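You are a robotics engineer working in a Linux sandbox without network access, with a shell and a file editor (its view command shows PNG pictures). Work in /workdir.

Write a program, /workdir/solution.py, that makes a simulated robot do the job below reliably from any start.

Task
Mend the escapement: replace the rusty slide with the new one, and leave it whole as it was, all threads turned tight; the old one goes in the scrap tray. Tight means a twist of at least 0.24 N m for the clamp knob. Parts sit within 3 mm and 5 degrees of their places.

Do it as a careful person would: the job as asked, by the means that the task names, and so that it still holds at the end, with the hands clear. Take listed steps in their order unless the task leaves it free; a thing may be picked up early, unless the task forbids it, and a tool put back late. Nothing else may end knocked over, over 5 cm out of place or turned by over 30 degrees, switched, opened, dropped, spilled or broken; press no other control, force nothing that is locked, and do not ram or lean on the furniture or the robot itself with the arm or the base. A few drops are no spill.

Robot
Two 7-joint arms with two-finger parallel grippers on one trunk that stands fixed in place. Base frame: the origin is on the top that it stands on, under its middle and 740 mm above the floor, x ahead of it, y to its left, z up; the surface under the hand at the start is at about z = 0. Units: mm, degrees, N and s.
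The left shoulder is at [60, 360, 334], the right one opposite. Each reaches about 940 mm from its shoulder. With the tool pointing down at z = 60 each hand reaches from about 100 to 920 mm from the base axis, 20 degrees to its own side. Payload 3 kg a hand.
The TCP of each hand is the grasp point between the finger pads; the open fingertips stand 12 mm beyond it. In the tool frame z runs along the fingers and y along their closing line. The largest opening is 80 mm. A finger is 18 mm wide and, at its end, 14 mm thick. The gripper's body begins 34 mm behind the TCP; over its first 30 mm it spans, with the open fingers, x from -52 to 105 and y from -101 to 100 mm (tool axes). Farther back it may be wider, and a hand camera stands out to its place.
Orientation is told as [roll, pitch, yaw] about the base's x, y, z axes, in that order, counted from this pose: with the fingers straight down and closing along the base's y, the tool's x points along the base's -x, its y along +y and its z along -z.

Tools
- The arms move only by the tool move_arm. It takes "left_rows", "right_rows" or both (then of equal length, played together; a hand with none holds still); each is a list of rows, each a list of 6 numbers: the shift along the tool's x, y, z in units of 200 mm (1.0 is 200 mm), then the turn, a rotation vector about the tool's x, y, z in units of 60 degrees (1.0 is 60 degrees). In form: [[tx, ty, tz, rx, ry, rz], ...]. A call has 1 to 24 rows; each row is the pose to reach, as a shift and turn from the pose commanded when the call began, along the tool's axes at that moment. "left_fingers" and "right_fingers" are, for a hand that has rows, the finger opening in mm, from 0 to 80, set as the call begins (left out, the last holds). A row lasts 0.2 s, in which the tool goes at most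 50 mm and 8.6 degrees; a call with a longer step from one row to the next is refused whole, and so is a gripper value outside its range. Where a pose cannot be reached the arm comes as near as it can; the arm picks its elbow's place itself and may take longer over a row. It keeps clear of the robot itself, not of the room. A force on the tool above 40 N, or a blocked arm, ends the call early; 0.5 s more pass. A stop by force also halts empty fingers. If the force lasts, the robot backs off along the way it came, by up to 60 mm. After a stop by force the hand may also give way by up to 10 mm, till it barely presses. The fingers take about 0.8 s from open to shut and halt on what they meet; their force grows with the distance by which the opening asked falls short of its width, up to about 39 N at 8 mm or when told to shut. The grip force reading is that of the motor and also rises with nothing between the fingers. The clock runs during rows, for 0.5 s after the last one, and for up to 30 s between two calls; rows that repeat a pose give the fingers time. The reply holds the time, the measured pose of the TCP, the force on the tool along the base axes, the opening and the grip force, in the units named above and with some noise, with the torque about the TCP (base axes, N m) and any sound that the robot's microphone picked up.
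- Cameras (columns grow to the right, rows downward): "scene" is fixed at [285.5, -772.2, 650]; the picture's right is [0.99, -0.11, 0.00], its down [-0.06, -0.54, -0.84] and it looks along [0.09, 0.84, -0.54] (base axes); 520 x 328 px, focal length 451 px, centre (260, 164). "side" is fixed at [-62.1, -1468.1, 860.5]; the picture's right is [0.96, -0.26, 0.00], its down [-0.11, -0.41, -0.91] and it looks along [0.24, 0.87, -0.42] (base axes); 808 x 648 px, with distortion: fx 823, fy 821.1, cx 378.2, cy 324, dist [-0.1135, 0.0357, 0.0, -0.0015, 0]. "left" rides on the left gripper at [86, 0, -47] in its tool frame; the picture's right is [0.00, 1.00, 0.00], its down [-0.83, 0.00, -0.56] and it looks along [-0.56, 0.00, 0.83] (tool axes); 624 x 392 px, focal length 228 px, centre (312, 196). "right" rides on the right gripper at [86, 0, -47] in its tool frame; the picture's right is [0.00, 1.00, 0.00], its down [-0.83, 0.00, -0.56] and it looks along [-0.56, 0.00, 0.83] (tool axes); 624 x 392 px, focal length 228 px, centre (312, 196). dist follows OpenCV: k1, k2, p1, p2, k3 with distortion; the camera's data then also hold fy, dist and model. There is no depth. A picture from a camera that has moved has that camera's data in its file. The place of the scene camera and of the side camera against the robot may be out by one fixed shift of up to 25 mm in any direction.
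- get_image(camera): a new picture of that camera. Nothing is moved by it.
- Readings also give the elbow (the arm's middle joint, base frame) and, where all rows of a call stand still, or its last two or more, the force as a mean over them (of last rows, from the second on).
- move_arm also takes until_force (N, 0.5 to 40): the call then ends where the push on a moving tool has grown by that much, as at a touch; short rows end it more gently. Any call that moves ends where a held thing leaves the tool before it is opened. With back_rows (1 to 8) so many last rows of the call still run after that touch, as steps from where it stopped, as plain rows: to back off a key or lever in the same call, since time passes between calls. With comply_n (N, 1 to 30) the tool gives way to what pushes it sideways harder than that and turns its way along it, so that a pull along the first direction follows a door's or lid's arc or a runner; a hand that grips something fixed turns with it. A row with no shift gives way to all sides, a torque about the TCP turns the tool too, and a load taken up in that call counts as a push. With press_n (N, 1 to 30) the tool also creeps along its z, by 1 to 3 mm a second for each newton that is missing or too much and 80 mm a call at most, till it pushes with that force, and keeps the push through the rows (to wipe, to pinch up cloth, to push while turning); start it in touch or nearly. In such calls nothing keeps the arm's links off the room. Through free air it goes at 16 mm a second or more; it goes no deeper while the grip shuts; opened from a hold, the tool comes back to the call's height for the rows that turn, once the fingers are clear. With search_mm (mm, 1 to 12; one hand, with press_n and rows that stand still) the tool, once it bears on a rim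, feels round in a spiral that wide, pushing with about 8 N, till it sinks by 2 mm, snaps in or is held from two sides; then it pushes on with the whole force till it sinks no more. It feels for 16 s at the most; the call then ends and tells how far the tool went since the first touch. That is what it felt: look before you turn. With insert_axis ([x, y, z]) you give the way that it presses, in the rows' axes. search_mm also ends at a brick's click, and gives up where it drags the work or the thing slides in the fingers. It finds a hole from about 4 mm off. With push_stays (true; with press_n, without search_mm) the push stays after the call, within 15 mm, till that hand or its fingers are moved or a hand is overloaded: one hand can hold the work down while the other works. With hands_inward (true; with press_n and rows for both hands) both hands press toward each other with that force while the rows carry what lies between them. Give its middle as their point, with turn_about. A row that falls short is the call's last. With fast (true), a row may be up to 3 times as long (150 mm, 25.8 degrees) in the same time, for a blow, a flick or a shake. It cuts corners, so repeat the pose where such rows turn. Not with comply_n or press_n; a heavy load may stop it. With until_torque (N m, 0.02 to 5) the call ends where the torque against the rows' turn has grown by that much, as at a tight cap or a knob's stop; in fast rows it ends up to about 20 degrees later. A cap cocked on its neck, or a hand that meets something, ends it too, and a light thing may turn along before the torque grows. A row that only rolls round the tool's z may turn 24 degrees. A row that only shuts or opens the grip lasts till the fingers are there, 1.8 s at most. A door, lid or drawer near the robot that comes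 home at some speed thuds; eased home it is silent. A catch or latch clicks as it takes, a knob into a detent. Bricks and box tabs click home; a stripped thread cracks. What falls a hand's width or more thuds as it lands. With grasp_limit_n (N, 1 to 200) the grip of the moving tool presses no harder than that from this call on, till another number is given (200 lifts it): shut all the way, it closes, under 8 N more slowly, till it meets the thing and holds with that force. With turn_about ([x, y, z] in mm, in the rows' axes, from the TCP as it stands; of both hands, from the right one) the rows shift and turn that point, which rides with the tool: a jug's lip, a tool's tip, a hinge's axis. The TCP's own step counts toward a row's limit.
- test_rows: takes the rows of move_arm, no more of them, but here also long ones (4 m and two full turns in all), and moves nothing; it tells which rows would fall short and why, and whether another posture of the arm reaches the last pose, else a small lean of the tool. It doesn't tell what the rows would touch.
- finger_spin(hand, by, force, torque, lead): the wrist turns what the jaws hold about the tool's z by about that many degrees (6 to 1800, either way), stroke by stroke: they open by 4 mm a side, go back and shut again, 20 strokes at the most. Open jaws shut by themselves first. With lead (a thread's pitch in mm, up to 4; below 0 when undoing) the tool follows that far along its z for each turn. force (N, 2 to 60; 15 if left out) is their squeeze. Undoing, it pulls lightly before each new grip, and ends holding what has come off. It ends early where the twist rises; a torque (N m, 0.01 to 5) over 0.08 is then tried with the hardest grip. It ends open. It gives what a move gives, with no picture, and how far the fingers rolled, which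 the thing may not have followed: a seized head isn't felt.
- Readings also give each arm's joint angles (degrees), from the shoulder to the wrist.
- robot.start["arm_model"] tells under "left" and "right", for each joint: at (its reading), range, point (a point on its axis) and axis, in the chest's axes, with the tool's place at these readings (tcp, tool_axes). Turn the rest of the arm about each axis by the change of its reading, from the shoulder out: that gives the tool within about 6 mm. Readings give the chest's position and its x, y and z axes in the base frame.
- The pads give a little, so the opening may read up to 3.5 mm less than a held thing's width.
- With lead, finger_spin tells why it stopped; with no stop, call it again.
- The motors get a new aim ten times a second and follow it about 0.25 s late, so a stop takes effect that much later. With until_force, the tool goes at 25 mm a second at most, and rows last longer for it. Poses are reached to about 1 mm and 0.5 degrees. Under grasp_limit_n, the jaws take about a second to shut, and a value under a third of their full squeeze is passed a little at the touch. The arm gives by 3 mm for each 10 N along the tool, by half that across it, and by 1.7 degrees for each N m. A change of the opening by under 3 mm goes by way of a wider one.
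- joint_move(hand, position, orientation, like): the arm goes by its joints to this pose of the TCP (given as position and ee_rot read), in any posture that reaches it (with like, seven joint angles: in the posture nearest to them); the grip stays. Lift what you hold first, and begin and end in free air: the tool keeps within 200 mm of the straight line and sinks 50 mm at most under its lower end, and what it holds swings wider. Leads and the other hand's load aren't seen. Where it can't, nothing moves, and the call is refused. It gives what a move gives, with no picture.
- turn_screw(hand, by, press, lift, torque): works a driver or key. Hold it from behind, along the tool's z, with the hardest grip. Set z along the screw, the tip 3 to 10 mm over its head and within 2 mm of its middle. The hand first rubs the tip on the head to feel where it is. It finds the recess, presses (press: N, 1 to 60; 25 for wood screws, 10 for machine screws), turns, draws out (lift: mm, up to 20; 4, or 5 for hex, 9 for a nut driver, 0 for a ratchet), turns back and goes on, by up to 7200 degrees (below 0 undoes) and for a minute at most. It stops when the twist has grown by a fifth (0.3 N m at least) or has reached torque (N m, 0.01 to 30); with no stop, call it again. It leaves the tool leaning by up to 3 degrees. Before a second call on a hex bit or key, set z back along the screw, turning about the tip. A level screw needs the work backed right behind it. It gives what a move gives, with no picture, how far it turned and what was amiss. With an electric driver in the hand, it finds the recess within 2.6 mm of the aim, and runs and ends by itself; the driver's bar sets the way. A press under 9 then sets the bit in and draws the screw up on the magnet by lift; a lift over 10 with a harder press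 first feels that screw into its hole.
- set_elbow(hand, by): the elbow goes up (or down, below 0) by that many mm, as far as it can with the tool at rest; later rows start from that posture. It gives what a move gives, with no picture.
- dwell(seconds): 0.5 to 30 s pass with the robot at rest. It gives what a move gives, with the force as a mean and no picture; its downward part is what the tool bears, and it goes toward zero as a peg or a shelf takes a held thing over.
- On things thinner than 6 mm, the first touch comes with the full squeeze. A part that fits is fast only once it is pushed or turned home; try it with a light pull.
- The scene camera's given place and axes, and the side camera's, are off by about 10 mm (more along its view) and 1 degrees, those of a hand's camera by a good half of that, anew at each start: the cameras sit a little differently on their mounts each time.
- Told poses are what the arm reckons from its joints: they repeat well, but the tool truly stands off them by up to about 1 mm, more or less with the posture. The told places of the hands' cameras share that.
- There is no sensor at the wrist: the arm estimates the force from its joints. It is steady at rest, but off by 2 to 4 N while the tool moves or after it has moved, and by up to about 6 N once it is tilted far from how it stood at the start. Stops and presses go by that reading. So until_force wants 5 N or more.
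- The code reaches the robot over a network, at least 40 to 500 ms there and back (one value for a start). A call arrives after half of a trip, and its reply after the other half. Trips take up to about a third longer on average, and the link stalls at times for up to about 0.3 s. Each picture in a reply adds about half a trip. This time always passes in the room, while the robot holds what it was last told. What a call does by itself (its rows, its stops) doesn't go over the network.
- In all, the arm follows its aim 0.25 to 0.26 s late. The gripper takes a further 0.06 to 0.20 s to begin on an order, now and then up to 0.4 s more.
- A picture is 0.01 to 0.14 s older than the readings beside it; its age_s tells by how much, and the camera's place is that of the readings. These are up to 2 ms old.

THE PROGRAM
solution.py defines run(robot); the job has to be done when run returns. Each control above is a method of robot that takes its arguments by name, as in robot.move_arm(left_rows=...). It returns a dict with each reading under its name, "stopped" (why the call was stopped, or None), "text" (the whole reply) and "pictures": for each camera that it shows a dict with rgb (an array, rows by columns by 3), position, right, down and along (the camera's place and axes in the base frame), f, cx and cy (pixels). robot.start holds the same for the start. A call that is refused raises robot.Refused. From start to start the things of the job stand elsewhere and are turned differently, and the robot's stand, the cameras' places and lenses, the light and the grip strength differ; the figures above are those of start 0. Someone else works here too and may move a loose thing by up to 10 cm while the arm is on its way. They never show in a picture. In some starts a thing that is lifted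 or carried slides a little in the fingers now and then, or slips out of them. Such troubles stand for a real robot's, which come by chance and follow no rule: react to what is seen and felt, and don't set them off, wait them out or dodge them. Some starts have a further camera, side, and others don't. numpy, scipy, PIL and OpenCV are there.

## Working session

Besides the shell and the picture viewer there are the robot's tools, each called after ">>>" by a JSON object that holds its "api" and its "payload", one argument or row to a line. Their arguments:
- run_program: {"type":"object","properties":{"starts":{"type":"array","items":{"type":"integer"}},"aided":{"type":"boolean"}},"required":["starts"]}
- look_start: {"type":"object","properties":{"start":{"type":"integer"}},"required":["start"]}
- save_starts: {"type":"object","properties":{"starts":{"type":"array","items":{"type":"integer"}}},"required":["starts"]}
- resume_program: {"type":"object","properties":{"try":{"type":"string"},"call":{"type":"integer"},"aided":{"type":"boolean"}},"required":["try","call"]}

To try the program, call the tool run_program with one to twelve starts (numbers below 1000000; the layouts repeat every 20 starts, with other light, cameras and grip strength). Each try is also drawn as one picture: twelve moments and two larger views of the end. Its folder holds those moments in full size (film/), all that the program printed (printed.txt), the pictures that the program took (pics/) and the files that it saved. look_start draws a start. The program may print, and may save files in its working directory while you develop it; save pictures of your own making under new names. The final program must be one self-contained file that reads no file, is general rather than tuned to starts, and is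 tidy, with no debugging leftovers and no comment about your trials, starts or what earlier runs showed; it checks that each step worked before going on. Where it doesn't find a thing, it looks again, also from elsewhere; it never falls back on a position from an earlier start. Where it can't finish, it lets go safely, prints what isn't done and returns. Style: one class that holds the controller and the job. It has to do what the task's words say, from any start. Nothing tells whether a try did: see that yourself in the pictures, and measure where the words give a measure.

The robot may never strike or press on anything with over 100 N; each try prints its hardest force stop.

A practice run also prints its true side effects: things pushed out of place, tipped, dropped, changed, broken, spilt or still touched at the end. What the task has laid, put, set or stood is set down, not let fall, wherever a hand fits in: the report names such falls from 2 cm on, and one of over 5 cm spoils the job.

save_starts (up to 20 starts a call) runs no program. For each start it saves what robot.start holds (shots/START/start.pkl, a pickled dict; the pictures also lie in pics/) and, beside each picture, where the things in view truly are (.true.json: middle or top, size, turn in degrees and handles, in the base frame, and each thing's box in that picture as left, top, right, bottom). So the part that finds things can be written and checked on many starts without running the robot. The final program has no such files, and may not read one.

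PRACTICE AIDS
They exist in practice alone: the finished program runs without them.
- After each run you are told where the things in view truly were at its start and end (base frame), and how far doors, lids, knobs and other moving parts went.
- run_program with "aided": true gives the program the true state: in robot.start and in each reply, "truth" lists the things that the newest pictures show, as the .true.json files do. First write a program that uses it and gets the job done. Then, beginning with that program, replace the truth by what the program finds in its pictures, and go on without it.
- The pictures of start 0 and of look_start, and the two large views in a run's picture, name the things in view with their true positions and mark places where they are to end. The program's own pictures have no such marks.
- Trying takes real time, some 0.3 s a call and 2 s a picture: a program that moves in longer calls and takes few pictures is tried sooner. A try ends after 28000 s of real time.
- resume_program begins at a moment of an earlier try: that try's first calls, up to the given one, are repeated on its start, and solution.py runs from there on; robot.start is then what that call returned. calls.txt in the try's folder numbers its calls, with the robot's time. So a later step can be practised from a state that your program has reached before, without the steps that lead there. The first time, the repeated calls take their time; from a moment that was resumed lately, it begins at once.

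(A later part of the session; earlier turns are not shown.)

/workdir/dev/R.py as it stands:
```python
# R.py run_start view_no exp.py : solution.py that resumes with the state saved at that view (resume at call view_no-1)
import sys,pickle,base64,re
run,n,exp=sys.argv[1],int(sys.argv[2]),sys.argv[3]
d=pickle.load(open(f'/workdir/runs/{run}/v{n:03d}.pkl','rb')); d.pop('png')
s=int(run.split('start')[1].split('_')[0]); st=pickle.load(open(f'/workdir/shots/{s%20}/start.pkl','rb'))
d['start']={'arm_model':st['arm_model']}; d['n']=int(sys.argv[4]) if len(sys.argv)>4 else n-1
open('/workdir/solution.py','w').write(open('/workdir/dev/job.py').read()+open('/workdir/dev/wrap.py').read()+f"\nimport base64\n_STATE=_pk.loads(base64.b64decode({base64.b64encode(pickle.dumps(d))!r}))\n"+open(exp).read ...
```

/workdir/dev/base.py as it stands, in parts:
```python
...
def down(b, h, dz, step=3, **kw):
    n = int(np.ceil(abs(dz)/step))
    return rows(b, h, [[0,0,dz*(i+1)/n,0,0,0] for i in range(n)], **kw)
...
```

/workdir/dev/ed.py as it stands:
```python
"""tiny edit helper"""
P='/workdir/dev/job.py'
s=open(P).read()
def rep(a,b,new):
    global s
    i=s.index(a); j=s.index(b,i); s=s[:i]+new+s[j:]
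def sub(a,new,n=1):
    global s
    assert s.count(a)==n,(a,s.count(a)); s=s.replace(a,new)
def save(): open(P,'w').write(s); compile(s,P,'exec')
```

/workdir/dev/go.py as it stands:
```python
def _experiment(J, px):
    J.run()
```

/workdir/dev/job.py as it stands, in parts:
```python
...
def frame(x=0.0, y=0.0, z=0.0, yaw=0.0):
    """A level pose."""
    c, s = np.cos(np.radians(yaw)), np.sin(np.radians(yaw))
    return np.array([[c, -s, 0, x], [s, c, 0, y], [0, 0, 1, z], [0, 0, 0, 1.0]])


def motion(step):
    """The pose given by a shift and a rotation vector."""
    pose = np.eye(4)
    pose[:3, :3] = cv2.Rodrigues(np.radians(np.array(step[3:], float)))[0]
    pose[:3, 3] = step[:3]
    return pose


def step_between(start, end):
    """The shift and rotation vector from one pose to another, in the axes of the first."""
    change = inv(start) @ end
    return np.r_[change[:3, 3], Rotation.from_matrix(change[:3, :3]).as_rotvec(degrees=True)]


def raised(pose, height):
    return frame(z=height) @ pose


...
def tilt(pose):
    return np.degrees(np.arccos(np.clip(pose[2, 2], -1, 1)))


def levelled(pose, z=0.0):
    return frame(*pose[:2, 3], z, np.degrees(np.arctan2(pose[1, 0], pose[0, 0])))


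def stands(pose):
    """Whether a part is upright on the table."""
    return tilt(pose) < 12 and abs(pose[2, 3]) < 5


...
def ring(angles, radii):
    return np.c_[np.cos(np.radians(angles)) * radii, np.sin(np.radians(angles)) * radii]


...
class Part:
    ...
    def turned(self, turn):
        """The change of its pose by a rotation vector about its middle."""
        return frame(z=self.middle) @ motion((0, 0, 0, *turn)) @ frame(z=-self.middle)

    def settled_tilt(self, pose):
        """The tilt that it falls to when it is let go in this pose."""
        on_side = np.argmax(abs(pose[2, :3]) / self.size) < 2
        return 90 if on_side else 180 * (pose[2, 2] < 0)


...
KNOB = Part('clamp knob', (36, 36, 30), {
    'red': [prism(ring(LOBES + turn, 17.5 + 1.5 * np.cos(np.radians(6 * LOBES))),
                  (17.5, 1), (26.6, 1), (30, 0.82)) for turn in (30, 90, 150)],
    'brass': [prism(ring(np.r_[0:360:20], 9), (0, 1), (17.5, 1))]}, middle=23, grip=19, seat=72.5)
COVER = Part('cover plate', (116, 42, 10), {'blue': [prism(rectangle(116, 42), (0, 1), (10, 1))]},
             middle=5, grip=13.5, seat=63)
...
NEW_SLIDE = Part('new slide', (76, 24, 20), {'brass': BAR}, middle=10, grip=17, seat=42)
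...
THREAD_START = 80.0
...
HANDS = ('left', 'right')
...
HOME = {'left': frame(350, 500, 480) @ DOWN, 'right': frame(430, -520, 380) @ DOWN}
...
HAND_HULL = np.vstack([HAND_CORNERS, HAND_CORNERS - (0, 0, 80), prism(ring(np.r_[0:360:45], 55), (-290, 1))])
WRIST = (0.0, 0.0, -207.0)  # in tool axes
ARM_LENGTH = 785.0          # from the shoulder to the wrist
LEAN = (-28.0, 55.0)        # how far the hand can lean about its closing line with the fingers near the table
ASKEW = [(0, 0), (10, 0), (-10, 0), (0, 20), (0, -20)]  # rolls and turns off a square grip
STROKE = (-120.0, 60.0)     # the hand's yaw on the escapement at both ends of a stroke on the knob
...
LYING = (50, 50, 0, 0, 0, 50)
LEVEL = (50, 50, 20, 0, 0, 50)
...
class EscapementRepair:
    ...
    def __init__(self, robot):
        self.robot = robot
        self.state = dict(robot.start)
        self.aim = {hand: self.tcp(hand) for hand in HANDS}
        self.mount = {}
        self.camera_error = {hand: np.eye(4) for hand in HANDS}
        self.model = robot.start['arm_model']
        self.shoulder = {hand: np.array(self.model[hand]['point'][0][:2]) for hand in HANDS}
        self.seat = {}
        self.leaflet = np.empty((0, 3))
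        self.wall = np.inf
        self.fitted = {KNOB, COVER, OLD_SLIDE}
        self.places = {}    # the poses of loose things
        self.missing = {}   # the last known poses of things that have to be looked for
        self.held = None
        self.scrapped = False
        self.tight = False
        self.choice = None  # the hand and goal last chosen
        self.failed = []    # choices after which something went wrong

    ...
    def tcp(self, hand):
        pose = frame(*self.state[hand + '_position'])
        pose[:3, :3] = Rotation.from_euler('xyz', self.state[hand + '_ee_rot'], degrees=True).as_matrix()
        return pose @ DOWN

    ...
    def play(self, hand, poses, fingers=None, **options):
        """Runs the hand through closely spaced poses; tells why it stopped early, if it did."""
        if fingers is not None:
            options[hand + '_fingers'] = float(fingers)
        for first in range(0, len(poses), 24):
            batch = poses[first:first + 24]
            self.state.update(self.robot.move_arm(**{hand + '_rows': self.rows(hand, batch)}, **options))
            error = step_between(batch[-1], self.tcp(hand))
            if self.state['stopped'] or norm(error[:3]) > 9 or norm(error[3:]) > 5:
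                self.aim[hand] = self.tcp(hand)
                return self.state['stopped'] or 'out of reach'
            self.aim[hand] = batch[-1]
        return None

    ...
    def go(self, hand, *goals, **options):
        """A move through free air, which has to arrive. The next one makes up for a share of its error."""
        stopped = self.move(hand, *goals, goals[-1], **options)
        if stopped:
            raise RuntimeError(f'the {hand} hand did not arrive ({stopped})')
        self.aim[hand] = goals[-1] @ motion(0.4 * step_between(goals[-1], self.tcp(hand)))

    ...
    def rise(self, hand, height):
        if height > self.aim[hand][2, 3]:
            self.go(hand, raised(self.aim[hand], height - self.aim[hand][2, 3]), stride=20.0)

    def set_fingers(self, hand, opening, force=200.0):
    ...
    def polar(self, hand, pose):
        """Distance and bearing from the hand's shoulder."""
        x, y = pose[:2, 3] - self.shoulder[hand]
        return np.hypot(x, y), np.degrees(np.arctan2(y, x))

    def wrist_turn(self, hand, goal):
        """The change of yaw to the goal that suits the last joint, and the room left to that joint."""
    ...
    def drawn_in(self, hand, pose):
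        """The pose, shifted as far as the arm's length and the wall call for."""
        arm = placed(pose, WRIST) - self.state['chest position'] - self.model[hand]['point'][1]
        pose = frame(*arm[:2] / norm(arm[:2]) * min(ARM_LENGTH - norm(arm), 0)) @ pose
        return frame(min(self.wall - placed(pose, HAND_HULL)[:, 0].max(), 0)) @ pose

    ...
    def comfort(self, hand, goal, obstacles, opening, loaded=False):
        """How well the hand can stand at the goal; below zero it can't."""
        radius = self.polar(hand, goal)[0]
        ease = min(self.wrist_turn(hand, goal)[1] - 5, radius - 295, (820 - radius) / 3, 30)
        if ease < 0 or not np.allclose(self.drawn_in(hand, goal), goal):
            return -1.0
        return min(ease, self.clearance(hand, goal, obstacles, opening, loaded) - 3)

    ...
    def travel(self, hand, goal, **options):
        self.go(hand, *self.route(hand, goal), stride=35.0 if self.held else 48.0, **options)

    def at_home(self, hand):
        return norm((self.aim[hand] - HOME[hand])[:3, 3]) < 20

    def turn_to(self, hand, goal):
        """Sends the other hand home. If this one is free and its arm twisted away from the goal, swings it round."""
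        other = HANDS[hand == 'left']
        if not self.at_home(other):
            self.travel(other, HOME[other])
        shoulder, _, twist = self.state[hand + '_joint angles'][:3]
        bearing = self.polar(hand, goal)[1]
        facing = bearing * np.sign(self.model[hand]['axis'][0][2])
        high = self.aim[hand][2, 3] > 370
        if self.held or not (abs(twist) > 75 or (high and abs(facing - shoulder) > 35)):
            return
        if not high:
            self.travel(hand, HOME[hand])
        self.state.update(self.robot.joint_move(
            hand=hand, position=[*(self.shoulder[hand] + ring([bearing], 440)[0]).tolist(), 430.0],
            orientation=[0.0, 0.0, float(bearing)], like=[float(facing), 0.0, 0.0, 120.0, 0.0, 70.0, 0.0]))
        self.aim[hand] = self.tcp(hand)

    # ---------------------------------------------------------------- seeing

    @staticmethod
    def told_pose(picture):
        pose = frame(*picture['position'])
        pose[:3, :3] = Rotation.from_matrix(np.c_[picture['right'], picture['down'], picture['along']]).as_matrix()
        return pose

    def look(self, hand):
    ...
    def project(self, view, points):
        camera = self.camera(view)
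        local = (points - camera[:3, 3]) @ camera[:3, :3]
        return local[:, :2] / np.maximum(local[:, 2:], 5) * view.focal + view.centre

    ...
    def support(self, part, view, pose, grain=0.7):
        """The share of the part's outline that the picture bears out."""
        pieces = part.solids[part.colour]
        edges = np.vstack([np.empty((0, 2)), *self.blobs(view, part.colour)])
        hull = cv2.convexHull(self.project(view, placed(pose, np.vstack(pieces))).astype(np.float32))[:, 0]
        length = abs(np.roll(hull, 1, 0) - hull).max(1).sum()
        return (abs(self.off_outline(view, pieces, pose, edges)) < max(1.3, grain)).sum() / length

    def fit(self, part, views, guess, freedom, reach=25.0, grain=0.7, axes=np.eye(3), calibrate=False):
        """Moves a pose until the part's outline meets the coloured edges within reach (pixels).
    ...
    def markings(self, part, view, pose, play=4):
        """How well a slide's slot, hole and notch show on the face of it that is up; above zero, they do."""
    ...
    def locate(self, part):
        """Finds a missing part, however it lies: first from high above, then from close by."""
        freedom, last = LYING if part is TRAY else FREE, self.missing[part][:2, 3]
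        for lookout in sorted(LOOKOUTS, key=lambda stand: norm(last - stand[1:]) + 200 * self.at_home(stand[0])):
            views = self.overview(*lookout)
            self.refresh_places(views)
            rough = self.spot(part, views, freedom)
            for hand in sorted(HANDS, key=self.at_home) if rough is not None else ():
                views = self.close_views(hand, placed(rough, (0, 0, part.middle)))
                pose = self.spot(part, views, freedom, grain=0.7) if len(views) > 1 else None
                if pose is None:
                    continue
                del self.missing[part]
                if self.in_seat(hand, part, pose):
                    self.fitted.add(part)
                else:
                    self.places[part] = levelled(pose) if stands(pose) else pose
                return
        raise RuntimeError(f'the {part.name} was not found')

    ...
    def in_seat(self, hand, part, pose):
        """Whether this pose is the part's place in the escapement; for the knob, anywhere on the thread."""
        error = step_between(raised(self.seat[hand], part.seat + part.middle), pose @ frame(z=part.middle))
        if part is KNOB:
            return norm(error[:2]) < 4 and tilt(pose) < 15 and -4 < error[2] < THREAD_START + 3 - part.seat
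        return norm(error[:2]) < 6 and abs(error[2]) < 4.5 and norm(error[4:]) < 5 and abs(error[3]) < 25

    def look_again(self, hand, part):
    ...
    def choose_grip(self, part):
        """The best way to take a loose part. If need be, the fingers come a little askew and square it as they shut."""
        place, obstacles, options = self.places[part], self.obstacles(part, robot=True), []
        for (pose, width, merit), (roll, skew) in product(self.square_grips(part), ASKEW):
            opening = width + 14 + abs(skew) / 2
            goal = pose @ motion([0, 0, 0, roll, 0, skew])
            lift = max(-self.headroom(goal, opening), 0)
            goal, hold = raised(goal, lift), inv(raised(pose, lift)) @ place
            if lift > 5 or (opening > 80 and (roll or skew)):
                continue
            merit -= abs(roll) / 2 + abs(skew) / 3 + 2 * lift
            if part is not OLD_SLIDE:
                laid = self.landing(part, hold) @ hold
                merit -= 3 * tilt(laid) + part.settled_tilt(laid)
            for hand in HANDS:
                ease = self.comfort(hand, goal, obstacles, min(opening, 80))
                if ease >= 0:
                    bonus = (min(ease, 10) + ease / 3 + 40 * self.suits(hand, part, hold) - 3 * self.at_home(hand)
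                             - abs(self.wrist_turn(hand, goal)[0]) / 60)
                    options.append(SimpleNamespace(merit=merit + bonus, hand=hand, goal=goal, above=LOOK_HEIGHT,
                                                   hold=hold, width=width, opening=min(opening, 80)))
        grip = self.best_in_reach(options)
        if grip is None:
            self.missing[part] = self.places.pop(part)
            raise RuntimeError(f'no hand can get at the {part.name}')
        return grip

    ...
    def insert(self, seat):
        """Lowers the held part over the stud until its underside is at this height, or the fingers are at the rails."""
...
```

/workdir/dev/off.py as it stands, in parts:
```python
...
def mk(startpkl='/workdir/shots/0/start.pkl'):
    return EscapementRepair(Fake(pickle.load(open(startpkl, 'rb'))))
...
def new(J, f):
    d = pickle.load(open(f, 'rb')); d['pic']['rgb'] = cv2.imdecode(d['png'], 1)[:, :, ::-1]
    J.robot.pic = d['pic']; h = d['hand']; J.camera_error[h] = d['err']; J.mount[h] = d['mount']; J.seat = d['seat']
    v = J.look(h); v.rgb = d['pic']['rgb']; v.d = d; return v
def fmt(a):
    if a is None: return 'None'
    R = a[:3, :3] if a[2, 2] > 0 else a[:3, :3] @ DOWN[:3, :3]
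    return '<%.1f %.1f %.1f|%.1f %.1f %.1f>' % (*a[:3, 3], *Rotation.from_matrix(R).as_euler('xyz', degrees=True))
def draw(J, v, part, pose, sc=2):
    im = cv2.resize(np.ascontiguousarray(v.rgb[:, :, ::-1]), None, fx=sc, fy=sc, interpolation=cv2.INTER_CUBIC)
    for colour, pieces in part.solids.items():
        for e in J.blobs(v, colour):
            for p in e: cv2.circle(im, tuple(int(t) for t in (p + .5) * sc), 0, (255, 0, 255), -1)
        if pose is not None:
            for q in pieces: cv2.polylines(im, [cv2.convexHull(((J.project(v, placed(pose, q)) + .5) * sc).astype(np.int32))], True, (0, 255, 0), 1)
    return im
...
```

```bash
cd /workdir/dev; python3 - <<'E'
from ed import *
rep('''    def settled_tilt(self, pose):''','''

LOBES =''','''    def settled(self, pose):
        """The pose turned so that it lies on the side that is most nearly down."""
        up = pose[2, :3]
        side = np.arange(3) == np.argmax(abs(up) / self.size)
        if self.size[0] == self.size[1] and not side[2]:
            side[:2] = True
        axis = np.cross(up, up * side) / norm(up * side)
        return pose @ self.turned(np.degrees(axis) / np.sinc(np.arcsin(norm(axis)) / np.pi))
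''')
sub("part.settled_tilt(laid)","tilt(part.settled(laid))")
sub('''                del self.missing[part]
                if self.in_seat(hand, part, pose):
                    self.fitted.add(part)
                else:
                    self.places[part] = levelled(pose) if stands(pose) else pose
                return
''','''                flat, support = self.fit(part, views, part.settled(pose), LEVEL, reach=8)
                if support > np.mean([self.support(part, view, pose) for view in views]) - 0.1:
                    pose = flat
                del self.missing[part]
                if self.in_seat(hand, part, pose):
                    self.fitted.add(part)
                else:
                    self.places[part] = levelled(pose) if stands(pose) else pose
                return
''')
sub('''        error = step_between(raised(self.seat[hand], part.seat + part.middle), pose @ frame(z=part.middle))
        if part is KNOB:
            return norm(error[:2]) < 4 and tilt(pose) < 15 and -4 < error[2] < THREAD_START + 3 - part.seat
        return norm(error[:2]) < 6 and abs(error[2]) < 4.5 and norm(error[4:]) < 5 and abs(error[3]) < 25
''','''        off = inv(raised(self.seat[hand], part.seat + part.middle)) @ pose @ frame(z=part.middle)
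        if part is KNOB:
            return norm(off[:2, 3]) < 4 and tilt(pose) < 15 and -4 < off[2, 3] < THREAD_START + 3 - part.seat
        return norm(off[:2, 3]) < 6 and abs(off[2, 3]) < (4.5 if part is COVER else 6) and norm(off[1:3, 0]) < 0.09
''')
sub('''        radius = self.polar(hand, goal)[0]
        ease = min(self.wrist_turn(hand, goal)[1] - 5, radius - 295, (820 - radius) / 3, 30)
''','''        near, far = sorted(self.polar(hand, goal @ frame(z=z))[0] for z in (0, -280))
        ease = min(self.wrist_turn(hand, goal)[1] - 5, near - 295, (820 - self.polar(hand, goal)[0]) / 3, 30)
'''.replace("near, far = sorted(","near = min("))
save()
E
python3 - <<'E'
import sys; sys.path.insert(0,'/workdir/dev')
from off import *
for part in (KNOB,NEW_SLIDE,COVER):
    for t in ((0,0,0),(10,5,30),(60,20,0),(20,80,0),(170,10,0),(100,0,40)):
        p=motion([0,0,0,*t]); q=part.settled(p); print(part.name,t,round(tilt(p)),np.round(q[2,:3],3))
E
python3 R.py 020_start7 176 go.py
```

```text
clamp knob (0, 0, 0) 0 [0. 0. 1.]
clamp knob (10, 5, 30) 11 [-0.07  0.37  0.93]
clamp knob (60, 20, 0) 63 [-0.19  0.56  0.8 ]
clamp knob (20, 80, 0) 82 [-0.94  0.23  0.26]
clamp knob (170, 10, 0) 170 [-0.02  0.33 -0.94]
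clamp knob (100, 0, 40) 97 [ 0.44  0.86 -0.25]
new slide (0, 0, 0) 0 [0. 0. 1.]
new slide (10, 5, 30) 11 [-0.07  0.37  0.93]
new slide (60, 20, 0) 63 [-0.48  0.43  0.76]
new slide (20, 80, 0) 82 [-0.85  0.46  0.25]
new slide (170, 10, 0) 170 [-0.02  0.33 -0.94]
new slide (100, 0, 40) 97 [ 0.8   0.56 -0.22]
cover plate (0, 0, 0) 0 [0. 0. 1.]
cover plate (10, 5, 30) 11 [-0.07  0.37  0.93]
cover plate (60, 20, 0) 63 [-0.25  0.76 -0.59]
cover plate (20, 80, 0) 82 [-0.25  0.06 -0.97]
cover plate (170, 10, 0) 170 [-0.02  0.33 -0.94]
cover plate (100, 0, 40) 97 [ 0.8   0.56 -0.22]
```

>>> {"api": "resume_program", "payload": {
  "try": "020_start7",
  "call": 175,
  "aided": true
}}

```text
start 7: the program ran to its end; ended at 401 s after 52 calls; force stops 0; side effects: none; picture: runs/023_start7/film.png
truly, at the start (base frame, mm): new slide middle [266.0, -273.0, 10.0], turned -148.0 degrees; cover plate middle [290.0, -120.0, 68.0], turned -90.0 degrees; clamp knob middle [290.0, -120.0, 87.0], turned -90.0 degrees; rusty slide middle [290.0, -120.0, 52.0], turned -90.0 degrees; scrap tray top [260.0, 160.0, 4.0], turned -90.0 degrees; leaflet middle [561.0, 135.0, 133.0], turned -102.0 degrees; scrap tray middle [260.0, 160.0, 15.0], turned -90.0 degrees
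truly, at the end (base frame, mm): new slide middle [570.0, -241.0, 10.0], turned 0.0 degrees; cover plate middle [391.0, -390.0, 5.0], turned -90.0 degrees; clamp knob middle [419.0, -270.0, 15.0], turned 120.0 degrees; rusty slide middle [260.0, 160.0, 14.0], turned -30.0 degrees; scrap tray top [260.0, 160.0, 4.0], turned -90.0 degrees; leaflet middle [561.0, 135.0, 133.0], turned -102.0 degrees
378 the left hand did not arrive (out of reach)
380 the left hand did not arrive (out of reach)
382 the left hand did not arrive (out of reach)
383 the left hand did not arrive (out of reach)
384 the left hand did not arrive (out of reach)
385 the left hand did not arrive (out of reach)
386 the left hand did not arrive (out of reach)
387 the left hand did not arrive (out of reach)
388 the left hand did not arrive (out of reach)
389 the left hand did not arrive (out of reach)
390 the left hand did not arrive (out of reach)
390 the left hand did not arrive (out of reach)
392 the left hand did not arrive (out of reach)
392 the left hand did not arrive (out of reach)
394 the left hand did not arrive (out of reach)
395 the left hand did not arrive (out of reach)
396 the left hand did not arrive (out of reach)
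398 the left hand did not arrive (out of reach)
399 the left hand did not arrive (out of reach)
401 the left hand did not arrive (out of reach)
Not done: fit the new slide, fit the cover plate, fit the clamp knob, tighten the clamp knob.
t 400.8 calls 227
```

```bash
cd /workdir/dev; sed -i 's/axis = np.cross(up, up \* side)/axis = np.cross(up * side, up)/' job.py; cd ..; dev/S 023 7 0 380;  W=200 dev/L 023 7 360 386 | grep '#'; sed -n 205,210p runs/023_start7/calls.txt | cut -c1-300
```

```text
 339 < LOCATED new slide <301.0 -323.8 22.1|14.8 0.2 31.4 v> TRUE [[301,-323,10.0],-149,180]
 339 < choose_grip {merit=-344.97 hand=left goal=<298.5 -324.3 18.8|5.7 -19.3 26.0 v> hold=<3.5 -0.0 2.4|0.0 20.2 0.0 v> width=24
 366 < carry_over <540.0 -240.0 0.0|0.0 0.0 -180.0>
 366 < hold True <3.5 -0.2 -0.3|-0.4 21.7 -0.1 v>
 378 !! raised in travel ('the left hand did not arrive (out of reach)')
 380 !! raised in travel ('the left hand did not arrive (out of reach)')
 364 #201 L 24 [471.3,-253.9,95.8] [1.8,36.6,-127.9] F [-0.5,-0.7,-2.5] Tz -0.46 op 23.9 31.0 j [54,66,22,53,-52,86,-48] 
 366 #202 L 10 [534.6,-240.4,88.8] [-0.3,55.2,179.8] F [-0.6,-1,-1.9] Tz -0.28 op 23.9 31.3 j [49,52,12,85,-91,50,-57] 
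 368 #204 L 2 [532.1,-240.4,67.2] [-0.3,55.2,179.8] F [-0.3,-0.7,-2.5] Tz -0.26 op 23.9 31.3 j [50,54,12,84,-92,50,-55] 
 371 #205 L 14 {'until_force': 7} [532.4,-241.4,44.6] [0.3,55.1,179.9] F [-0.5,-0.5,0.2] Tz -0.29 op 23.9 31.4 j [50,57,11,82,-93,49,-54] STOP r 12 (left hand): force
 372 #206 L 1 {gl: 200,f: 38.0} [531.9,-240.1,44.7] [0.3,55.1,180.0] F [-0.9,-0.4,0.4] Tz -0.35 op 38.0 0.0 j [50,57,11,82,-94,49,-53] 
 374 #207 L 6 [532.3,-241,129.5] [0.3,55,180.0] F [-0.2,-0.9,0.3] Tz -0.47 op 38.0 0.0 j [49,47,12,88,-89,50,-59] 
 378 #208 L 24 {f: 80.0} [453.4,-187.5,264.0] [0,37.7,-90.3] F [-0.3,-0.2,-1.0] Tz -0.41 op 80.2 0.1 j [57,66,17,25,-34,124,-32] 
 380 #209 L 19 {f: 80.0} [449.7,-184.8,278.6] [0.3,36.9,-87.1] F [0.5,-1.4,-2.0] Tz -0.47 op 80.2 0.0 j [60,62,3,28,-22,122,-31] 
 382 #210 L 17 {f: 80.0} [449.2,-182.5,290.4] [0.3,36.9,-87.1] F [0.5,-0.7,-1.0] Tz -0.28 op 80.2 0.0 j [66,61,-17,30,-6,121,-36] 
 383 #211 L 17 {f: 80.0} [448.7,-180.5,303.8] [0.4,36.6,-87.2] F [0.5,-1.9,-0.7] Tz -0.42 op 80.2 0.1 j [65,63,-18,25,-6,124,-37] 
 384 #212 L 17 {f: 80.0} [447.3,-178.5,309.5] [0.4,36.6,-87.2] F [0.2,-0.7,-1.6] Tz -0.42 op 80.2 0.0 j [68,59,-23,33,-2,121,-38] 
 385 #213 L 17 {f: 80.0} [447.3,-177.4,317.4] [0.5,36.5,-87.2] F [0.7,-0.2,-0.8] Tz -0.38 op 80.2 0.0 j [68,60,-23,29,-2,123,-38] 
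 386 #214 L 17 {f: 80.0} [446.5,-176.1,323.8] [0.5,36.5,-87.2] F [0.2,-1.9,-0.8] Tz -0.48 op 80.2 0.2 j [67,61,-23,25,-2,126,-38] 
205 371.1 s move_arm
206 372.2 s move_arm
207 374.1 s move_arm
208 378.2 s move_arm
209 380.0 s move_arm
210 381.5 s move_arm
```

```bash
cd /workdir/dev; python3 - <<'E'
from ed import *
rep("WRIST = (0.0","LEAN =",'''WRIST = (0.0, 0.0, -207.0)  # in tool axes
WRIST_OFFSET = 88.0         # from there across to the end of the forearm
ARM_LENGTH = 700.0          # from the shoulder to the end of the forearm, with the elbow still bent
''')
sub('''        pose = frame(*arm[:2] / norm(arm[:2]) * min(ARM_LENGTH - norm(arm), 0)) @ pose
''','''        across = arm - (arm @ pose[:3, 2]) * pose[:3, 2]
        excess = max(norm(arm - WRIST_OFFSET * across / norm(across)) - ARM_LENGTH, 0)
        pose = frame(*-excess * arm[:2] / norm(arm[:2])) @ pose
''')
sub('''            self.go(hand, raised(self.aim[hand], height - self.aim[hand][2, 3]), stride=20.0)
''','''            self.go(hand, self.drawn_in(hand, raised(self.aim[hand], height - self.aim[hand][2, 3])), stride=20.0)
''')
rep("    def turn_to(self, hand, goal):","    # ---------------------------------------------------------------- seeing",'''    def swing(self, hand, goal):
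        """Brings a free arm into an easy posture, high up and facing the goal."""
        self.rise(hand, 370)
        bearing = float(self.polar(hand, goal)[1])
        facing = bearing * float(np.sign(self.model[hand]['axis'][0][2]))
        self.state.update(self.robot.joint_move(
            hand=hand, position=[*(self.shoulder[hand] + ring([bearing], 440)[0]).tolist(), 430.0],
            orientation=[0.0, 0.0, bearing], like=[facing, 0.0, 0.0, 120.0, 0.0, 70.0, 0.0]))
        self.aim[hand] = self.tcp(hand)

    def turn_to(self, hand, goal):
        """Sends the other hand home. If this one is free and its arm twisted away from the goal, swings it round."""
        other = HANDS[hand == 'left']
        if not self.at_home(other):
            self.travel(other, HOME[other])
        shoulder, _, twist = self.state[hand + '_joint angles'][:3]
        facing = self.polar(hand, goal)[1] * np.sign(self.model[hand]['axis'][0][2])
        if not self.held and (abs(twist) > 75 or (self.aim[hand][2, 3] > 370 and abs(facing - shoulder) > 35)):
            self.swing(hand, goal)

''')
sub('''                self.aim[hand] = self.tcp(hand)
                return self.state['stopped'] or 'out of reach'
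''','''                self.aim[hand] = self.tcp(hand)
                self.stalled = None if self.state['stopped'] else hand
                return self.state['stopped'] or 'out of reach'
''')
sub('''        self.choice = None  #''','''        self.stalled = None  # a hand that has fallen short of its goal
        self.choice = None  #''')
sub('''            for hand in HANDS:
                self.rise(hand, 150)
''','''            for hand in HANDS:
                self.rise(hand, 150)
            if self.stalled:
                self.swing(self.stalled, self.aim[self.stalled])
''')
sub("        self.choice = None\n        action","        self.choice = self.stalled = None\n        action")
save()
E
python3 - <<'E'
import sys; sys.path.insert(0,'/workdir/dev')
from off import *
for part in (KNOB,NEW_SLIDE):
    print([np.round(part.settled(motion([0,0,0,*t]))[2,:3],2).tolist() for t in ((0,0,0),(10,5,30),(60,20,0),(20,80,0),(170,10,0),(100,0,40))])
E
python3 R.py 020_start7 176 go.py
```

```text
[[0.0, 0.0, 1.0], [-0.0, 0.0, 1.0], [-0.32, 0.95, -0.0], [-0.97, 0.24, -0.0], [0.0, 0.0, -1.0], [0.45, 0.89, 0.0]]
[[0.0, 0.0, 1.0], [-0.0, 0.0, 1.0], [0.0, 1.0, -0.0], [-1.0, -0.0, -0.0], [0.0, 0.0, -1.0], [0.0, 1.0, -0.0]]
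```

>>> {"api": "resume_program", "payload": {
  "try": "020_start7",
  "call": 175,
  "aided": true
}}

```text
start 7: the program ran to its end; ended at 833 s after 292 calls; force stops 0; side effects: none; picture: runs/024_start7/film.png
truly, at the start (base frame, mm): new slide middle [266.0, -273.0, 10.0], turned -148.0 degrees; cover plate middle [290.0, -120.0, 68.0], turned -90.0 degrees; clamp knob middle [290.0, -120.0, 87.0], turned -90.0 degrees; rusty slide middle [290.0, -120.0, 52.0], turned -90.0 degrees; scrap tray top [260.0, 160.0, 4.0], turned -90.0 degrees; leaflet middle [561.0, 135.0, 133.0], turned -102.0 degrees; scrap tray middle [260.0, 160.0, 15.0], turned -90.0 degrees
truly, at the end (base frame, mm): cover plate middle [290.0, -120.0, 68.0], turned -90.0 degrees; clamp knob middle [290.0, -120.0, 87.0], turned 0.0 degrees; rusty slide middle [260.0, 160.0, 14.0], turned -30.0 degrees; scrap tray top [260.0, 160.0, 4.0], turned -90.0 degrees; scrap tray middle [260.0, 160.0, 15.0], turned -90.0 degrees; leaflet middle [561.0, 135.0, 133.0], turned -102.0 degrees
361 the left hand did not arrive (stopped in row 7 (left hand): the held thing left the tool; the commanded pose is now the measured one)
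553 the right hand did not arrive (stopped in row 7 (right hand): the held thing left the tool; the commanded pose is now the measured one)
The escapement is mended.
t 832.5 calls 467
```

```bash
cd /workdir; dev/S 024 7; grep truth runs/024_start7/log.txt | grep 'new s' | tail -1 | cut -c1-200
```

```text
 339 < LOCATED new slide <301.0 -323.2 21.3|7.5 0.3 31.1 v> TRUE [[301,-323,10.0],-149,180]
 339 < choose_grip {merit=-402.73 hand=left goal=<298.7 -324.1 20.0|7.9 -19.8 28.4 v> hold=<2.8 -0.3 0.4|0.0 20.3 0.0 v> width=24
 361 #201 L 24 [320.9,-315.7,70.2] [7.1,-12.8,9.3] F [0.5,-0.9,0.3] Tz -0.27 op 0.0 22.9 j [58,56,20,74,-34,62,99] STOP r 7 (left hand): the held thing left the tool
 361 !! raised in travel ('the left hand did not arrive (r 7 (left hand): the held thing left the tool
 389 < LOCATED new slide <298.7 -322.1 21.3|7.7 0.3 27.0 v> TRUE [[298,-322,10.0],-153,180]
 389 < choose_grip {merit=-405.21 hand=left goal=<296.3 -322.8 20.2|8.2 -19.8 24.2 v> hold=<2.7 -0.3 0.3|0.0 20.3 0.0 v> width=24
 417 < carry_over <540.0 -270.0 0.0|0.0 0.0 -180.0>
 417 < hold True <3.2 -0.1 -1.3|-0.1 17.8 0.1 v>
 452 < LOCATED new slide <570.9 -269.0 20.9|12.8 0.2 -179.7 v> TRUE [[570,-270,10.0],1,180]
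 464 < choose_grip {merit=-366.65 hand=right goal=<571.0 -274.3 21.5|-0.3 -26.0 90.4 v> hold=<4.5 0.0 -2.8|38.8 0.0 90.0 v> width=76
 491 < carry_over <570.0 -270.0 0.0|0.0 0.0 -89.8>
 491 < hold True <0.6 -0.4 -1.3|25.9 0.1 89.7 v>
 530 < LOCATED new slide <570.4 -291.2 0.0|0.0 0.0 -175.4> TRUE [[571,-291,10.0],-175,0]
 530 < choose_grip {merit=50.36 hand=right goal=<570.4 -291.2 17.0|0.0 0.0 4.6 v> hold=<0.0 0.0 -17.0|0.0 0.0 180.0> width=24
 551 > insert 42 
 553 #298 R 24 [539.8,-272.2,70.3] [-0.3,-0.1,14.6] F [0.5,-1.4,0.4] Tz -0.12 op 0.0 24.3 j [13,19,-2,139,1,21,-5] STOP r 7 (right hand): the held thing left the tool
 553 !! raised in travel ('the right hand did not arrive (r 7 (right hand): the held thing left the tool
 582 < LOCATED new slide <569.1 -289.8 0.0|0.0 0.0 -174.1> TRUE [[569,-290,10.0],-174,0]
 582 < choose_grip {merit=43.01 hand=right goal=<569.1 -289.8 17.0|0.0 0.0 -14.1 v> hold=<-0.0 0.0 -17.0|0.0 0.0 180.0> width=24
 604 > insert 42 
 609 < hold True <-2.5 -0.2 -16.5|0.2 -0.2 -179.9>
 619 < choose_grip {merit=49.50 hand=right goal=<390.8 -389.1 13.5|0.0 0.0 90.2 v> hold=<-0.0 0.0 -13.5|0.0 0.0 180.0> width=42
 635 > insert 63 
 640 < hold True <-0.6 -0.3 -12.5|0.3 0.3 179.9>
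 660 < choose_grip {merit=47.99 hand=left goal=<419.8 -270.0 19.0|0.0 0.0 -0.5 v> hold=<0.0 0.0 -19.0|0.0 0.0 0.0> width=36
 677 > insert 80.00 
 682 < hold True <0.0 0.0 -18.4|0.1 -0.6 -1.4>
 689 > finish 
  829      truth [('new s', [290.0, -121.0, 52.0], -90.0, 0), ('cover', [290.0, -120.0, 68.0], -90.0, 0), ('clamp', [290.0, -120.0, 87.0], 0.0, 0), ('rusty', [260.0, 160.0, 14.0], -30.0, 0), ('scrap',
```

```bash
cd /workdir; grep -B3 LOCATED runs/024_start7/log.txt | cut -c1-200; cd dev; cat > t6.py <<'E'
from off import *
import re
J=mk('/workdir/shots/7/start.pkl')
out=[]
for ns,T in (((184,187,190),(301,-323,-149)),):
  V=[new(J,f'/workdir/runs/020_start7/v{n:03d}.pkl') for n in ns]
  P=frame(T[0],T[1],20,T[2])@motion([0,0,0,180,0,0])
  p,s=J.fit(NEW_SLIDE,V,P,LYING,15,0.7); print(fmt(p),s,[J.markings(NEW_SLIDE,v,p) for v in V],[J.markings(NEW_SLIDE,v,p@NEW_SLIDE.turned((180,0,0))) for v in V])
  for v in V:
    im=draw(J,v,NEW_SLIDE,p,3); c=(J.project(v,np.array([[T[0],T[1],10.]]))[0]*3).astype(int); out.append(cv2.copyMakeBorder(im,200,200,200,200,0)[c[1]:c[1]+400,c[0]:c[0]+400])
cv2.imwrite('/workdir/v/a.png',np.hstack(out))
E
python3 t6.py
```

```text
  339   fit new slide [view184,view187,view190] <242.7 -158.9 22.9|0.0 -35.0 135.0> -> [<244.6 -141.4 28.2|-10.8 73.9 89.7 v>,0.17] 0.1s
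  339  < spot <301.0 -323.2 21.3|7.5 0.3 31.1 v>
  339  fit new slide [view184,view187,view190] <300.3 -322.1 21.4|0.0 0.0 31.1 v> -> [<300.8 -322.9 20.7|0.0 0.0 31.3 v>,0.58] 0.0s
  339 < LOCATED new slide <301.0 -323.2 21.3|7.5 0.3 31.1 v> TRUE [[301.0, -323.0, 10.0], -149.0, 180]
--
  389   fit new slide [view213,view216,view219] <242.7 -158.6 22.9|0.0 -35.0 135.0> -> [<242.8 -136.8 23.1|-26.0 76.3 75.6 v>,0.16] 0.1s
  389  < spot <298.7 -322.1 21.3|7.7 0.3 27.0 v>
  389  fit new slide [view213,view216,view219] <298.0 -320.9 21.4|0.0 0.0 27.0 v> -> [<298.4 -321.8 20.8|0.0 0.0 27.1 v>,0.63] 0.0s
  389 < LOCATED new slide <298.7 -322.1 21.3|7.7 0.3 27.0 v> TRUE [[298.0, -322.0, 10.0], -153.0, 180]
--
  452   fit new slide [view247,view250] <564.4 -269.6 12.0|0.0 -35.0 180.0> -> [<571.1 -273.5 1.4|12.8 0.3 -179.7>,0.79] 0.1s
  452  < spot <570.9 -269.0 20.9|12.8 0.2 -179.7 v>
  452  fit new slide [view247,view250] <571.0 -271.3 21.1|0.0 0.0 -179.7 v> -> [<571.0 -269.9 20.1|0.0 0.0 -179.5 v>,0.63] 0.0s
  452 < LOCATED new slide <570.9 -269.0 20.9|12.8 0.2 -179.7 v> TRUE [[570.0, -270.0, 10.0], 1.0, 180]
--
  530   fit new slide [view281,view284,view287] <564.7 -291.0 11.3|0.0 -35.0 180.0> -> [<570.3 -289.2 -0.1|-7.2 0.4 -175.4>,0.75] 0.1s
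  530  < spot <570.3 -289.1 -0.1|-7.2 0.4 -175.4>
  530  fit new slide [view281,view284,view287] <570.4 -290.4 -0.2|0.0 0.0 -175.3> -> [<570.4 -291.2 -0.4|0.0 0.0 -175.4>,0.69] 0.0s
  530 < LOCATED new slide <570.4 -291.2 0.0|0.0 0.0 -175.4> TRUE [[571.0, -291.0, 10.0], -175.0, 0]
--
  582   fit new slide [view310,view313,view316] <563.4 -289.6 11.4|0.0 -35.0 180.0> -> [<568.8 -287.7 0.3|-7.6 -0.5 -174.1>,0.76] 0.1s
  582  < spot <568.8 -287.7 0.3|-7.6 -0.5 -174.1>
  582  fit new slide [view310,view313,view316] <569.0 -289.0 0.2|0.0 0.0 -174.1> -> [<569.1 -289.8 -0.2|0.0 0.0 -174.1>,0.71] 0.0s
  582 < LOCATED new slide <569.1 -289.8 0.0|0.0 0.0 -174.1> TRUE [[569.0, -290.0, 10.0], -174.0, 0]
<300.4 -322.9 20.0|0.0 0.0 31.3> 0.564286642165356 [np.float64(0.4305032126592358), np.float64(0.39087166891581665), np.float64(0.4777340180381921)] [np.float64(0.334735426329045), np.float64(0.37523321973497786), np.float64(0.3850828853158141)]
```

View /workdir/v/a.png

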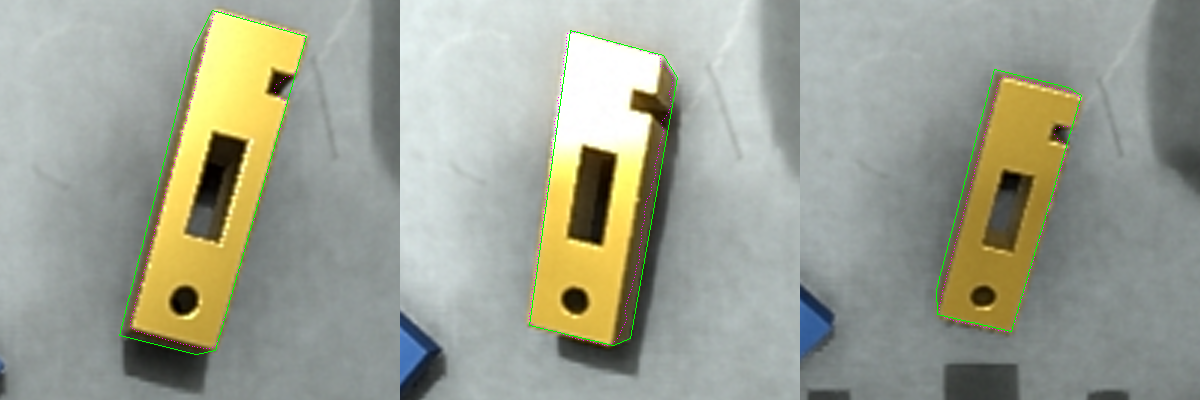

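```bash
cd /workdir/dev; python3 - <<'E'
from ed import *
sub("for view in views]) - 0.1:","for view in views]) - 0.2:")
sub("np.argmax(abs(up) / self.size)","np.argmax(abs(up) / np.square(self.size))")
sub('"""The pose turned so that it lies on the side that is most nearly down."""','"""The pose turned so that it lies on the side that it would fall to."""')
save()
E
./mk 0.35 3
```

```text
(no output)
```

>>> {"api": "run_program", "payload": {
  "starts": [1,2,3,4,6,9,11,12],
  "aided": true
}}

```text
start 1: the program ran to its end; ended at 708 s after 397 calls; force stops 0; side effects: none; picture: runs/025_start1/film.png
truly, at the start (base frame, mm): new slide middle [279.0, -323.0, 10.0], turned 171.0 degrees; cover plate middle [290.0, -120.0, 68.0], turned -90.0 degrees; clamp knob middle [290.0, -120.0, 87.0], turned -90.0 degrees; rusty slide middle [290.0, -120.0, 52.0], turned -90.0 degrees; scrap tray top [260.0, 160.0, 4.0], turned -90.0 degrees; leaflet middle [542.0, 139.0, 133.0], turned -100.0 degrees
truly, at the end (base frame, mm): cover plate middle [290.0, -121.0, 68.0], turned -90.0 degrees; clamp knob middle [290.0, -120.0, 87.0], turned -158.0 degrees; rusty slide middle [260.0, 160.0, 14.0], turned -30.0 degrees; scrap tray top [260.0, 160.0, 4.0], turned -90.0 degrees; scrap tray middle [260.0, 160.0, 15.0], turned -90.0 degrees; leaflet middle [542.0, 139.0, 133.0], turned -100.0 degrees
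246 the right hand did not arrive (test rig drop)
338 the left hand did not arrive (test rig drop)
449 the left hand did not arrive (test rig drop)
The escapement is mended.
t 708.2 calls 397

start 2: the program ran to its end; ended at 555 s after 351 calls; force stops 0; side effects: none; picture: runs/025_start2/film.png
truly, at the start (base frame, mm): new slide middle [475.0, -187.0, 10.0], turned 31.0 degrees; cover plate middle [340.0, -70.0, 68.0], turned -90.0 degrees; clamp knob middle [340.0, -70.0, 87.0], turned -90.0 degrees; scrap tray top [310.0, 210.0, 4.0], turned -90.0 degrees; leaflet middle [528.0, 249.0, 133.0], turned -90.0 degrees; scrap tray middle [310.0, 210.0, 15.0], turned -90.0 degrees
truly, at the end (base frame, mm): new slide middle [340.0, -70.0, 52.0], turned -90.0 degrees; cover plate middle [340.0, -70.0, 68.0], turned -90.0 degrees; clamp knob middle [340.0, -70.0, 87.0], turned 121.0 degrees; rusty slide middle [310.0, 210.0, 14.0], turned -151.0 degrees; scrap tray top [310.0, 210.0, 4.0], turned -90.0 degrees; scrap tray middle [310.0, 210.0, 15.0], turned -90.0 degrees; leaflet middle [528.0, 249.0, 133.0], turned -90.0 degrees
190 the left hand did not arrive (test rig drop)
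295 the right hand did not arrive (test rig drop)
The escapement is mended.
t 555.1 calls 351

start 3: the program ran to its end; ended at 756 s after 489 calls; force stops 0; side effects: none; picture: runs/025_start3/film.png
truly, at the start (base frame, mm): new slide middle [229.0, -144.0, 10.0], turned -158.0 degrees; cover plate middle [340.0, -20.0, 68.0], turned -90.0 degrees; clamp knob middle [340.0, -20.0, 87.0], turned -90.0 degrees; rusty slide middle [340.0, -20.0, 52.0], turned -90.0 degrees; scrap tray top [310.0, 260.0, 4.0], turned -90.0 degrees; leaflet middle [563.0, 333.0, 133.0], turned -87.0 degrees; scrap tray middle [310.0, 260.0, 15.0], turned -90.0 degrees
truly, at the end (base frame, mm): new slide middle [340.0, -20.0, 52.0], turned -90.0 degrees; cover plate middle [340.0, -21.0, 68.0], turned -90.0 degrees; clamp knob middle [340.0, -20.0, 87.0], turned 1.0 degrees; rusty slide middle [309.0, 260.0, 16.0], turned 29.0 degrees; scrap tray top [310.0, 260.0, 4.0], turned -90.0 degrees; scrap tray middle [310.0, 260.0, 15.0], turned -90.0 degrees
241 the right hand did not arrive (test rig drop)
284 the right hand did not arrive (test rig drop)
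328 the scrap tray is not where it was
487 the cover plate is not where it was
The escapement is mended.
t 756.0 calls 489

start 4: the program ran to its end; ended at 582 s after 360 calls; force stops 1, the hardest at 40 N; side effects: none; picture: runs/025_start4/film.png
truly, at the start (base frame, mm): new slide middle [264.0, -176.0, 10.0], turned 158.0 degrees; cover plate middle [240.0, -20.0, 68.0], turned -90.0 degrees; clamp knob middle [240.0, -20.0, 87.0], turned -90.0 degrees; rusty slide middle [240.0, -20.0, 52.0], turned -90.0 degrees; scrap tray top [210.0, 260.0, 4.0], turned -90.0 degrees; leaflet middle [453.0, 176.0, 133.0], turned -98.0 degrees
truly, at the end (base frame, mm): cover plate middle [240.0, -19.0, 68.0], turned -90.0 degrees; clamp knob middle [240.0, -20.0, 87.0], turned -174.0 degrees; rusty slide middle [209.0, 261.0, 14.0], turned -30.0 degrees; scrap tray top [210.0, 260.0, 4.0], turned -90.0 degrees; leaflet middle [453.0, 176.0, 133.0], turned -98.0 degrees; scrap tray middle [210.0, 260.0, 15.0], turned -90.0 degrees
191 the left hand did not arrive (test rig drop)
306 the left hand did not arrive (test rig drop)
The escapement is mended.
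t 582.3 calls 360

start 6: the program ran to its end; ended at 796 s after 502 calls; force stops 0; side effects: none; picture: runs/025_start6/film.png
truly, at the start (base frame, mm): new slide middle [456.0, -118.0, 10.0], turned -114.0 degrees; cover plate middle [290.0, -70.0, 68.0], turned -90.0 degrees; clamp knob middle [290.0, -70.0, 87.0], turned -90.0 degrees; scrap tray top [260.0, 210.0, 4.0], turned -90.0 degrees; leaflet middle [536.0, 185.0, 133.0], turned -84.0 degrees; scrap tray middle [260.0, 210.0, 15.0], turned -90.0 degrees
truly, at the end (base frame, mm): new slide middle [290.0, -71.0, 52.0], turned -89.0 degrees; cover plate middle [290.0, -71.0, 68.0], turned -90.0 degrees; clamp knob middle [290.0, -70.0, 87.0], turned 1.0 degrees; rusty slide middle [266.0, 175.0, 14.0], turned -144.0 degrees; scrap tray top [260.0, 210.0, 4.0], turned -90.0 degrees; scrap tray middle [260.0, 210.0, 15.0], turned -90.0 degrees; leaflet middle [536.0, 185.0, 133.0], turned -84.0 degrees
252 the right hand did not arrive (test rig drop)
288 the rusty slide is not between the fingers
322 the new slide is not where it was
368 the new slide is not between the fingers
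455 the right hand did not arrive (test rig drop)
583 the clamp knob is not seen on its thread
623 the clamp knob is not seen on its thread
662 the clamp knob is not seen on its thread
The escapement is mended.
t 795.6 calls 502

start 9: the program ran to its end; ended at 833 s after 454 calls; force stops 0; side effects: none; picture: runs/025_start9/film.png
truly, at the start (base frame, mm): new slide middle [478.0, 17.0, 10.0], turned 80.0 degrees; cover plate middle [290.0, 30.0, 68.0], turned -90.0 degrees; clamp knob middle [290.0, 30.0, 87.0], turned -90.0 degrees; rusty slide middle [290.0, 30.0, 52.0], turned -90.0 degrees; scrap tray top [260.0, 310.0, 4.0], turned -90.0 degrees; leaflet middle [546.0, 322.0, 133.0], turned -73.0 degrees; scrap tray middle [260.0, 310.0, 15.0], turned -90.0 degrees
truly, at the end (base frame, mm): new slide middle [290.0, 30.0, 52.0], turned -90.0 degrees; cover plate middle [290.0, 30.0, 68.0], turned -90.0 degrees; clamp knob middle [290.0, 30.0, 87.0], turned 1.0 degrees; rusty slide middle [262.0, 311.0, 14.0], turned 0.0 degrees; scrap tray top [260.0, 310.0, 4.0], turned -90.0 degrees; scrap tray middle [260.0, 310.0, 15.0], turned -90.0 degrees; leaflet middle [560.0, 326.0, 133.0], turned -71.0 degrees
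283 the right hand did not arrive (stopped in row 1 (right hand): the held thing left the tool; the commanded pose is now the measured one)
319 the rusty slide is not where it was
378 the right hand did not arrive (test rig drop)
439 the scrap tray is not where it was
450 the right hand did not arrive (test rig drop)
599 the right hand did not arrive (test rig drop)
The escapement is mended.
t 832.6 calls 454

start 11: the program ran to its end; ended at 1289 s after 868 calls; force stops 0; side effects: none; picture: runs/025_start11/film.png
truly, at the start (base frame, mm): new slide middle [477.0, -128.0, 10.0], turned 116.0 degrees; cover plate middle [340.0, -120.0, 68.0], turned -90.0 degrees; clamp knob middle [340.0, -120.0, 87.0], turned -90.0 degrees; scrap tray top [310.0, 160.0, 4.0], turned -90.0 degrees; leaflet middle [597.0, 230.0, 133.0], turned -80.0 degrees; scrap tray middle [310.0, 160.0, 15.0], turned -90.0 degrees
truly, at the end (base frame, mm): new slide middle [477.0, -128.0, 10.0], turned 116.0 degrees; cover plate middle [340.0, -120.0, 68.0], turned -90.0 degrees; clamp knob middle [398.0, -684.0, 15.0], turned 91.0 degrees; scrap tray top [310.0, 160.0, 4.0], turned -90.0 degrees; leaflet middle [597.0, 230.0, 133.0], turned -80.0 degrees; scrap tray middle [310.0, 160.0, 15.0], turned -90.0 degrees
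182 the left hand did not arrive (test rig drop)
243 the clamp knob was not found
302 the clamp knob was not found
358 the clamp knob was not found
416 the clamp knob was not found
474 the clamp knob was not found
534 the clamp knob was not found
592 the clamp knob was not found
650 the clamp knob was not found
707 the clamp knob was not found
765 the clamp knob was not found
823 the clamp knob was not found
883 the clamp knob was not found
942 the clamp knob was not found
1000 the clamp knob was not found
1056 the clamp knob was not found
1117 the clamp knob was not found
1173 the clamp knob was not found
1232 the clamp knob was not found
1289 the clamp knob was not found
Not done: take off the cover plate, scrap the rusty slide, fit the new slide, fit the cover plate, fit the clamp knob, tighten the clamp knob.
t 1288.9 calls 868

start 12: the program ran to its end; ended at 821 s after 494 calls; force stops 0; side effects: esc slide old was dropped, not set down; picture: runs/025_start12/film.png
truly, at the start (base frame, mm): new slide middle [188.0, -239.0, 10.0], turned 158.0 degrees; cover plate middle [240.0, 30.0, 68.0], turned -90.0 degrees; clamp knob middle [240.0, 30.0, 87.0], turned -90.0 degrees; scrap tray top [210.0, 310.0, 4.0], turned -90.0 degrees; leaflet middle [483.0, 292.0, 133.0], turned -81.0 degrees
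truly, at the end (base frame, mm): new slide middle [188.0, -239.0, 10.0], turned 158.0 degrees; cover plate middle [450.0, -29.0, 5.0], turned -89.0 degrees; clamp knob middle [331.0, -150.0, 15.0], turned 120.0 degrees; rusty slide middle [263.0, 213.0, 10.0], turned -155.0 degrees; scrap tray top [208.0, 322.0, 4.0], turned -87.0 degrees; leaflet middle [483.0, 292.0, 133.0], turned -81.0 degrees; scrap tray middle [208.0, 322.0, 15.0], turned -87.0 degrees
270 the right hand did not arrive (test rig drop)
317 there is no place in reach for the rusty slide
325 the right hand did not arrive (test rig drop)
356 no hand can get at the rusty slide
385 no hand can get at the rusty slide
412 no hand can get at the rusty slide
440 no hand can get at the rusty slide
468 no hand can get at the rusty slide
500 no hand can get at the rusty slide
528 no hand can get at the rusty slide
557 no hand can get at the rusty slide
586 no hand can get at the rusty slide
614 no hand can get at the rusty slide
646 no hand can get at the rusty slide
673 no hand can get at the rusty slide
701 no hand can get at the rusty slide
729 no hand can get at the rusty slide
756 no hand can get at the rusty slide
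788 no hand can get at the rusty slide
816 no hand can get at the rusty slide
Not done: scrap the rusty slide, fit the new slide, fit the cover plate, fit the clamp knob, tighten the clamp knob.
t 820.8 calls 494
```

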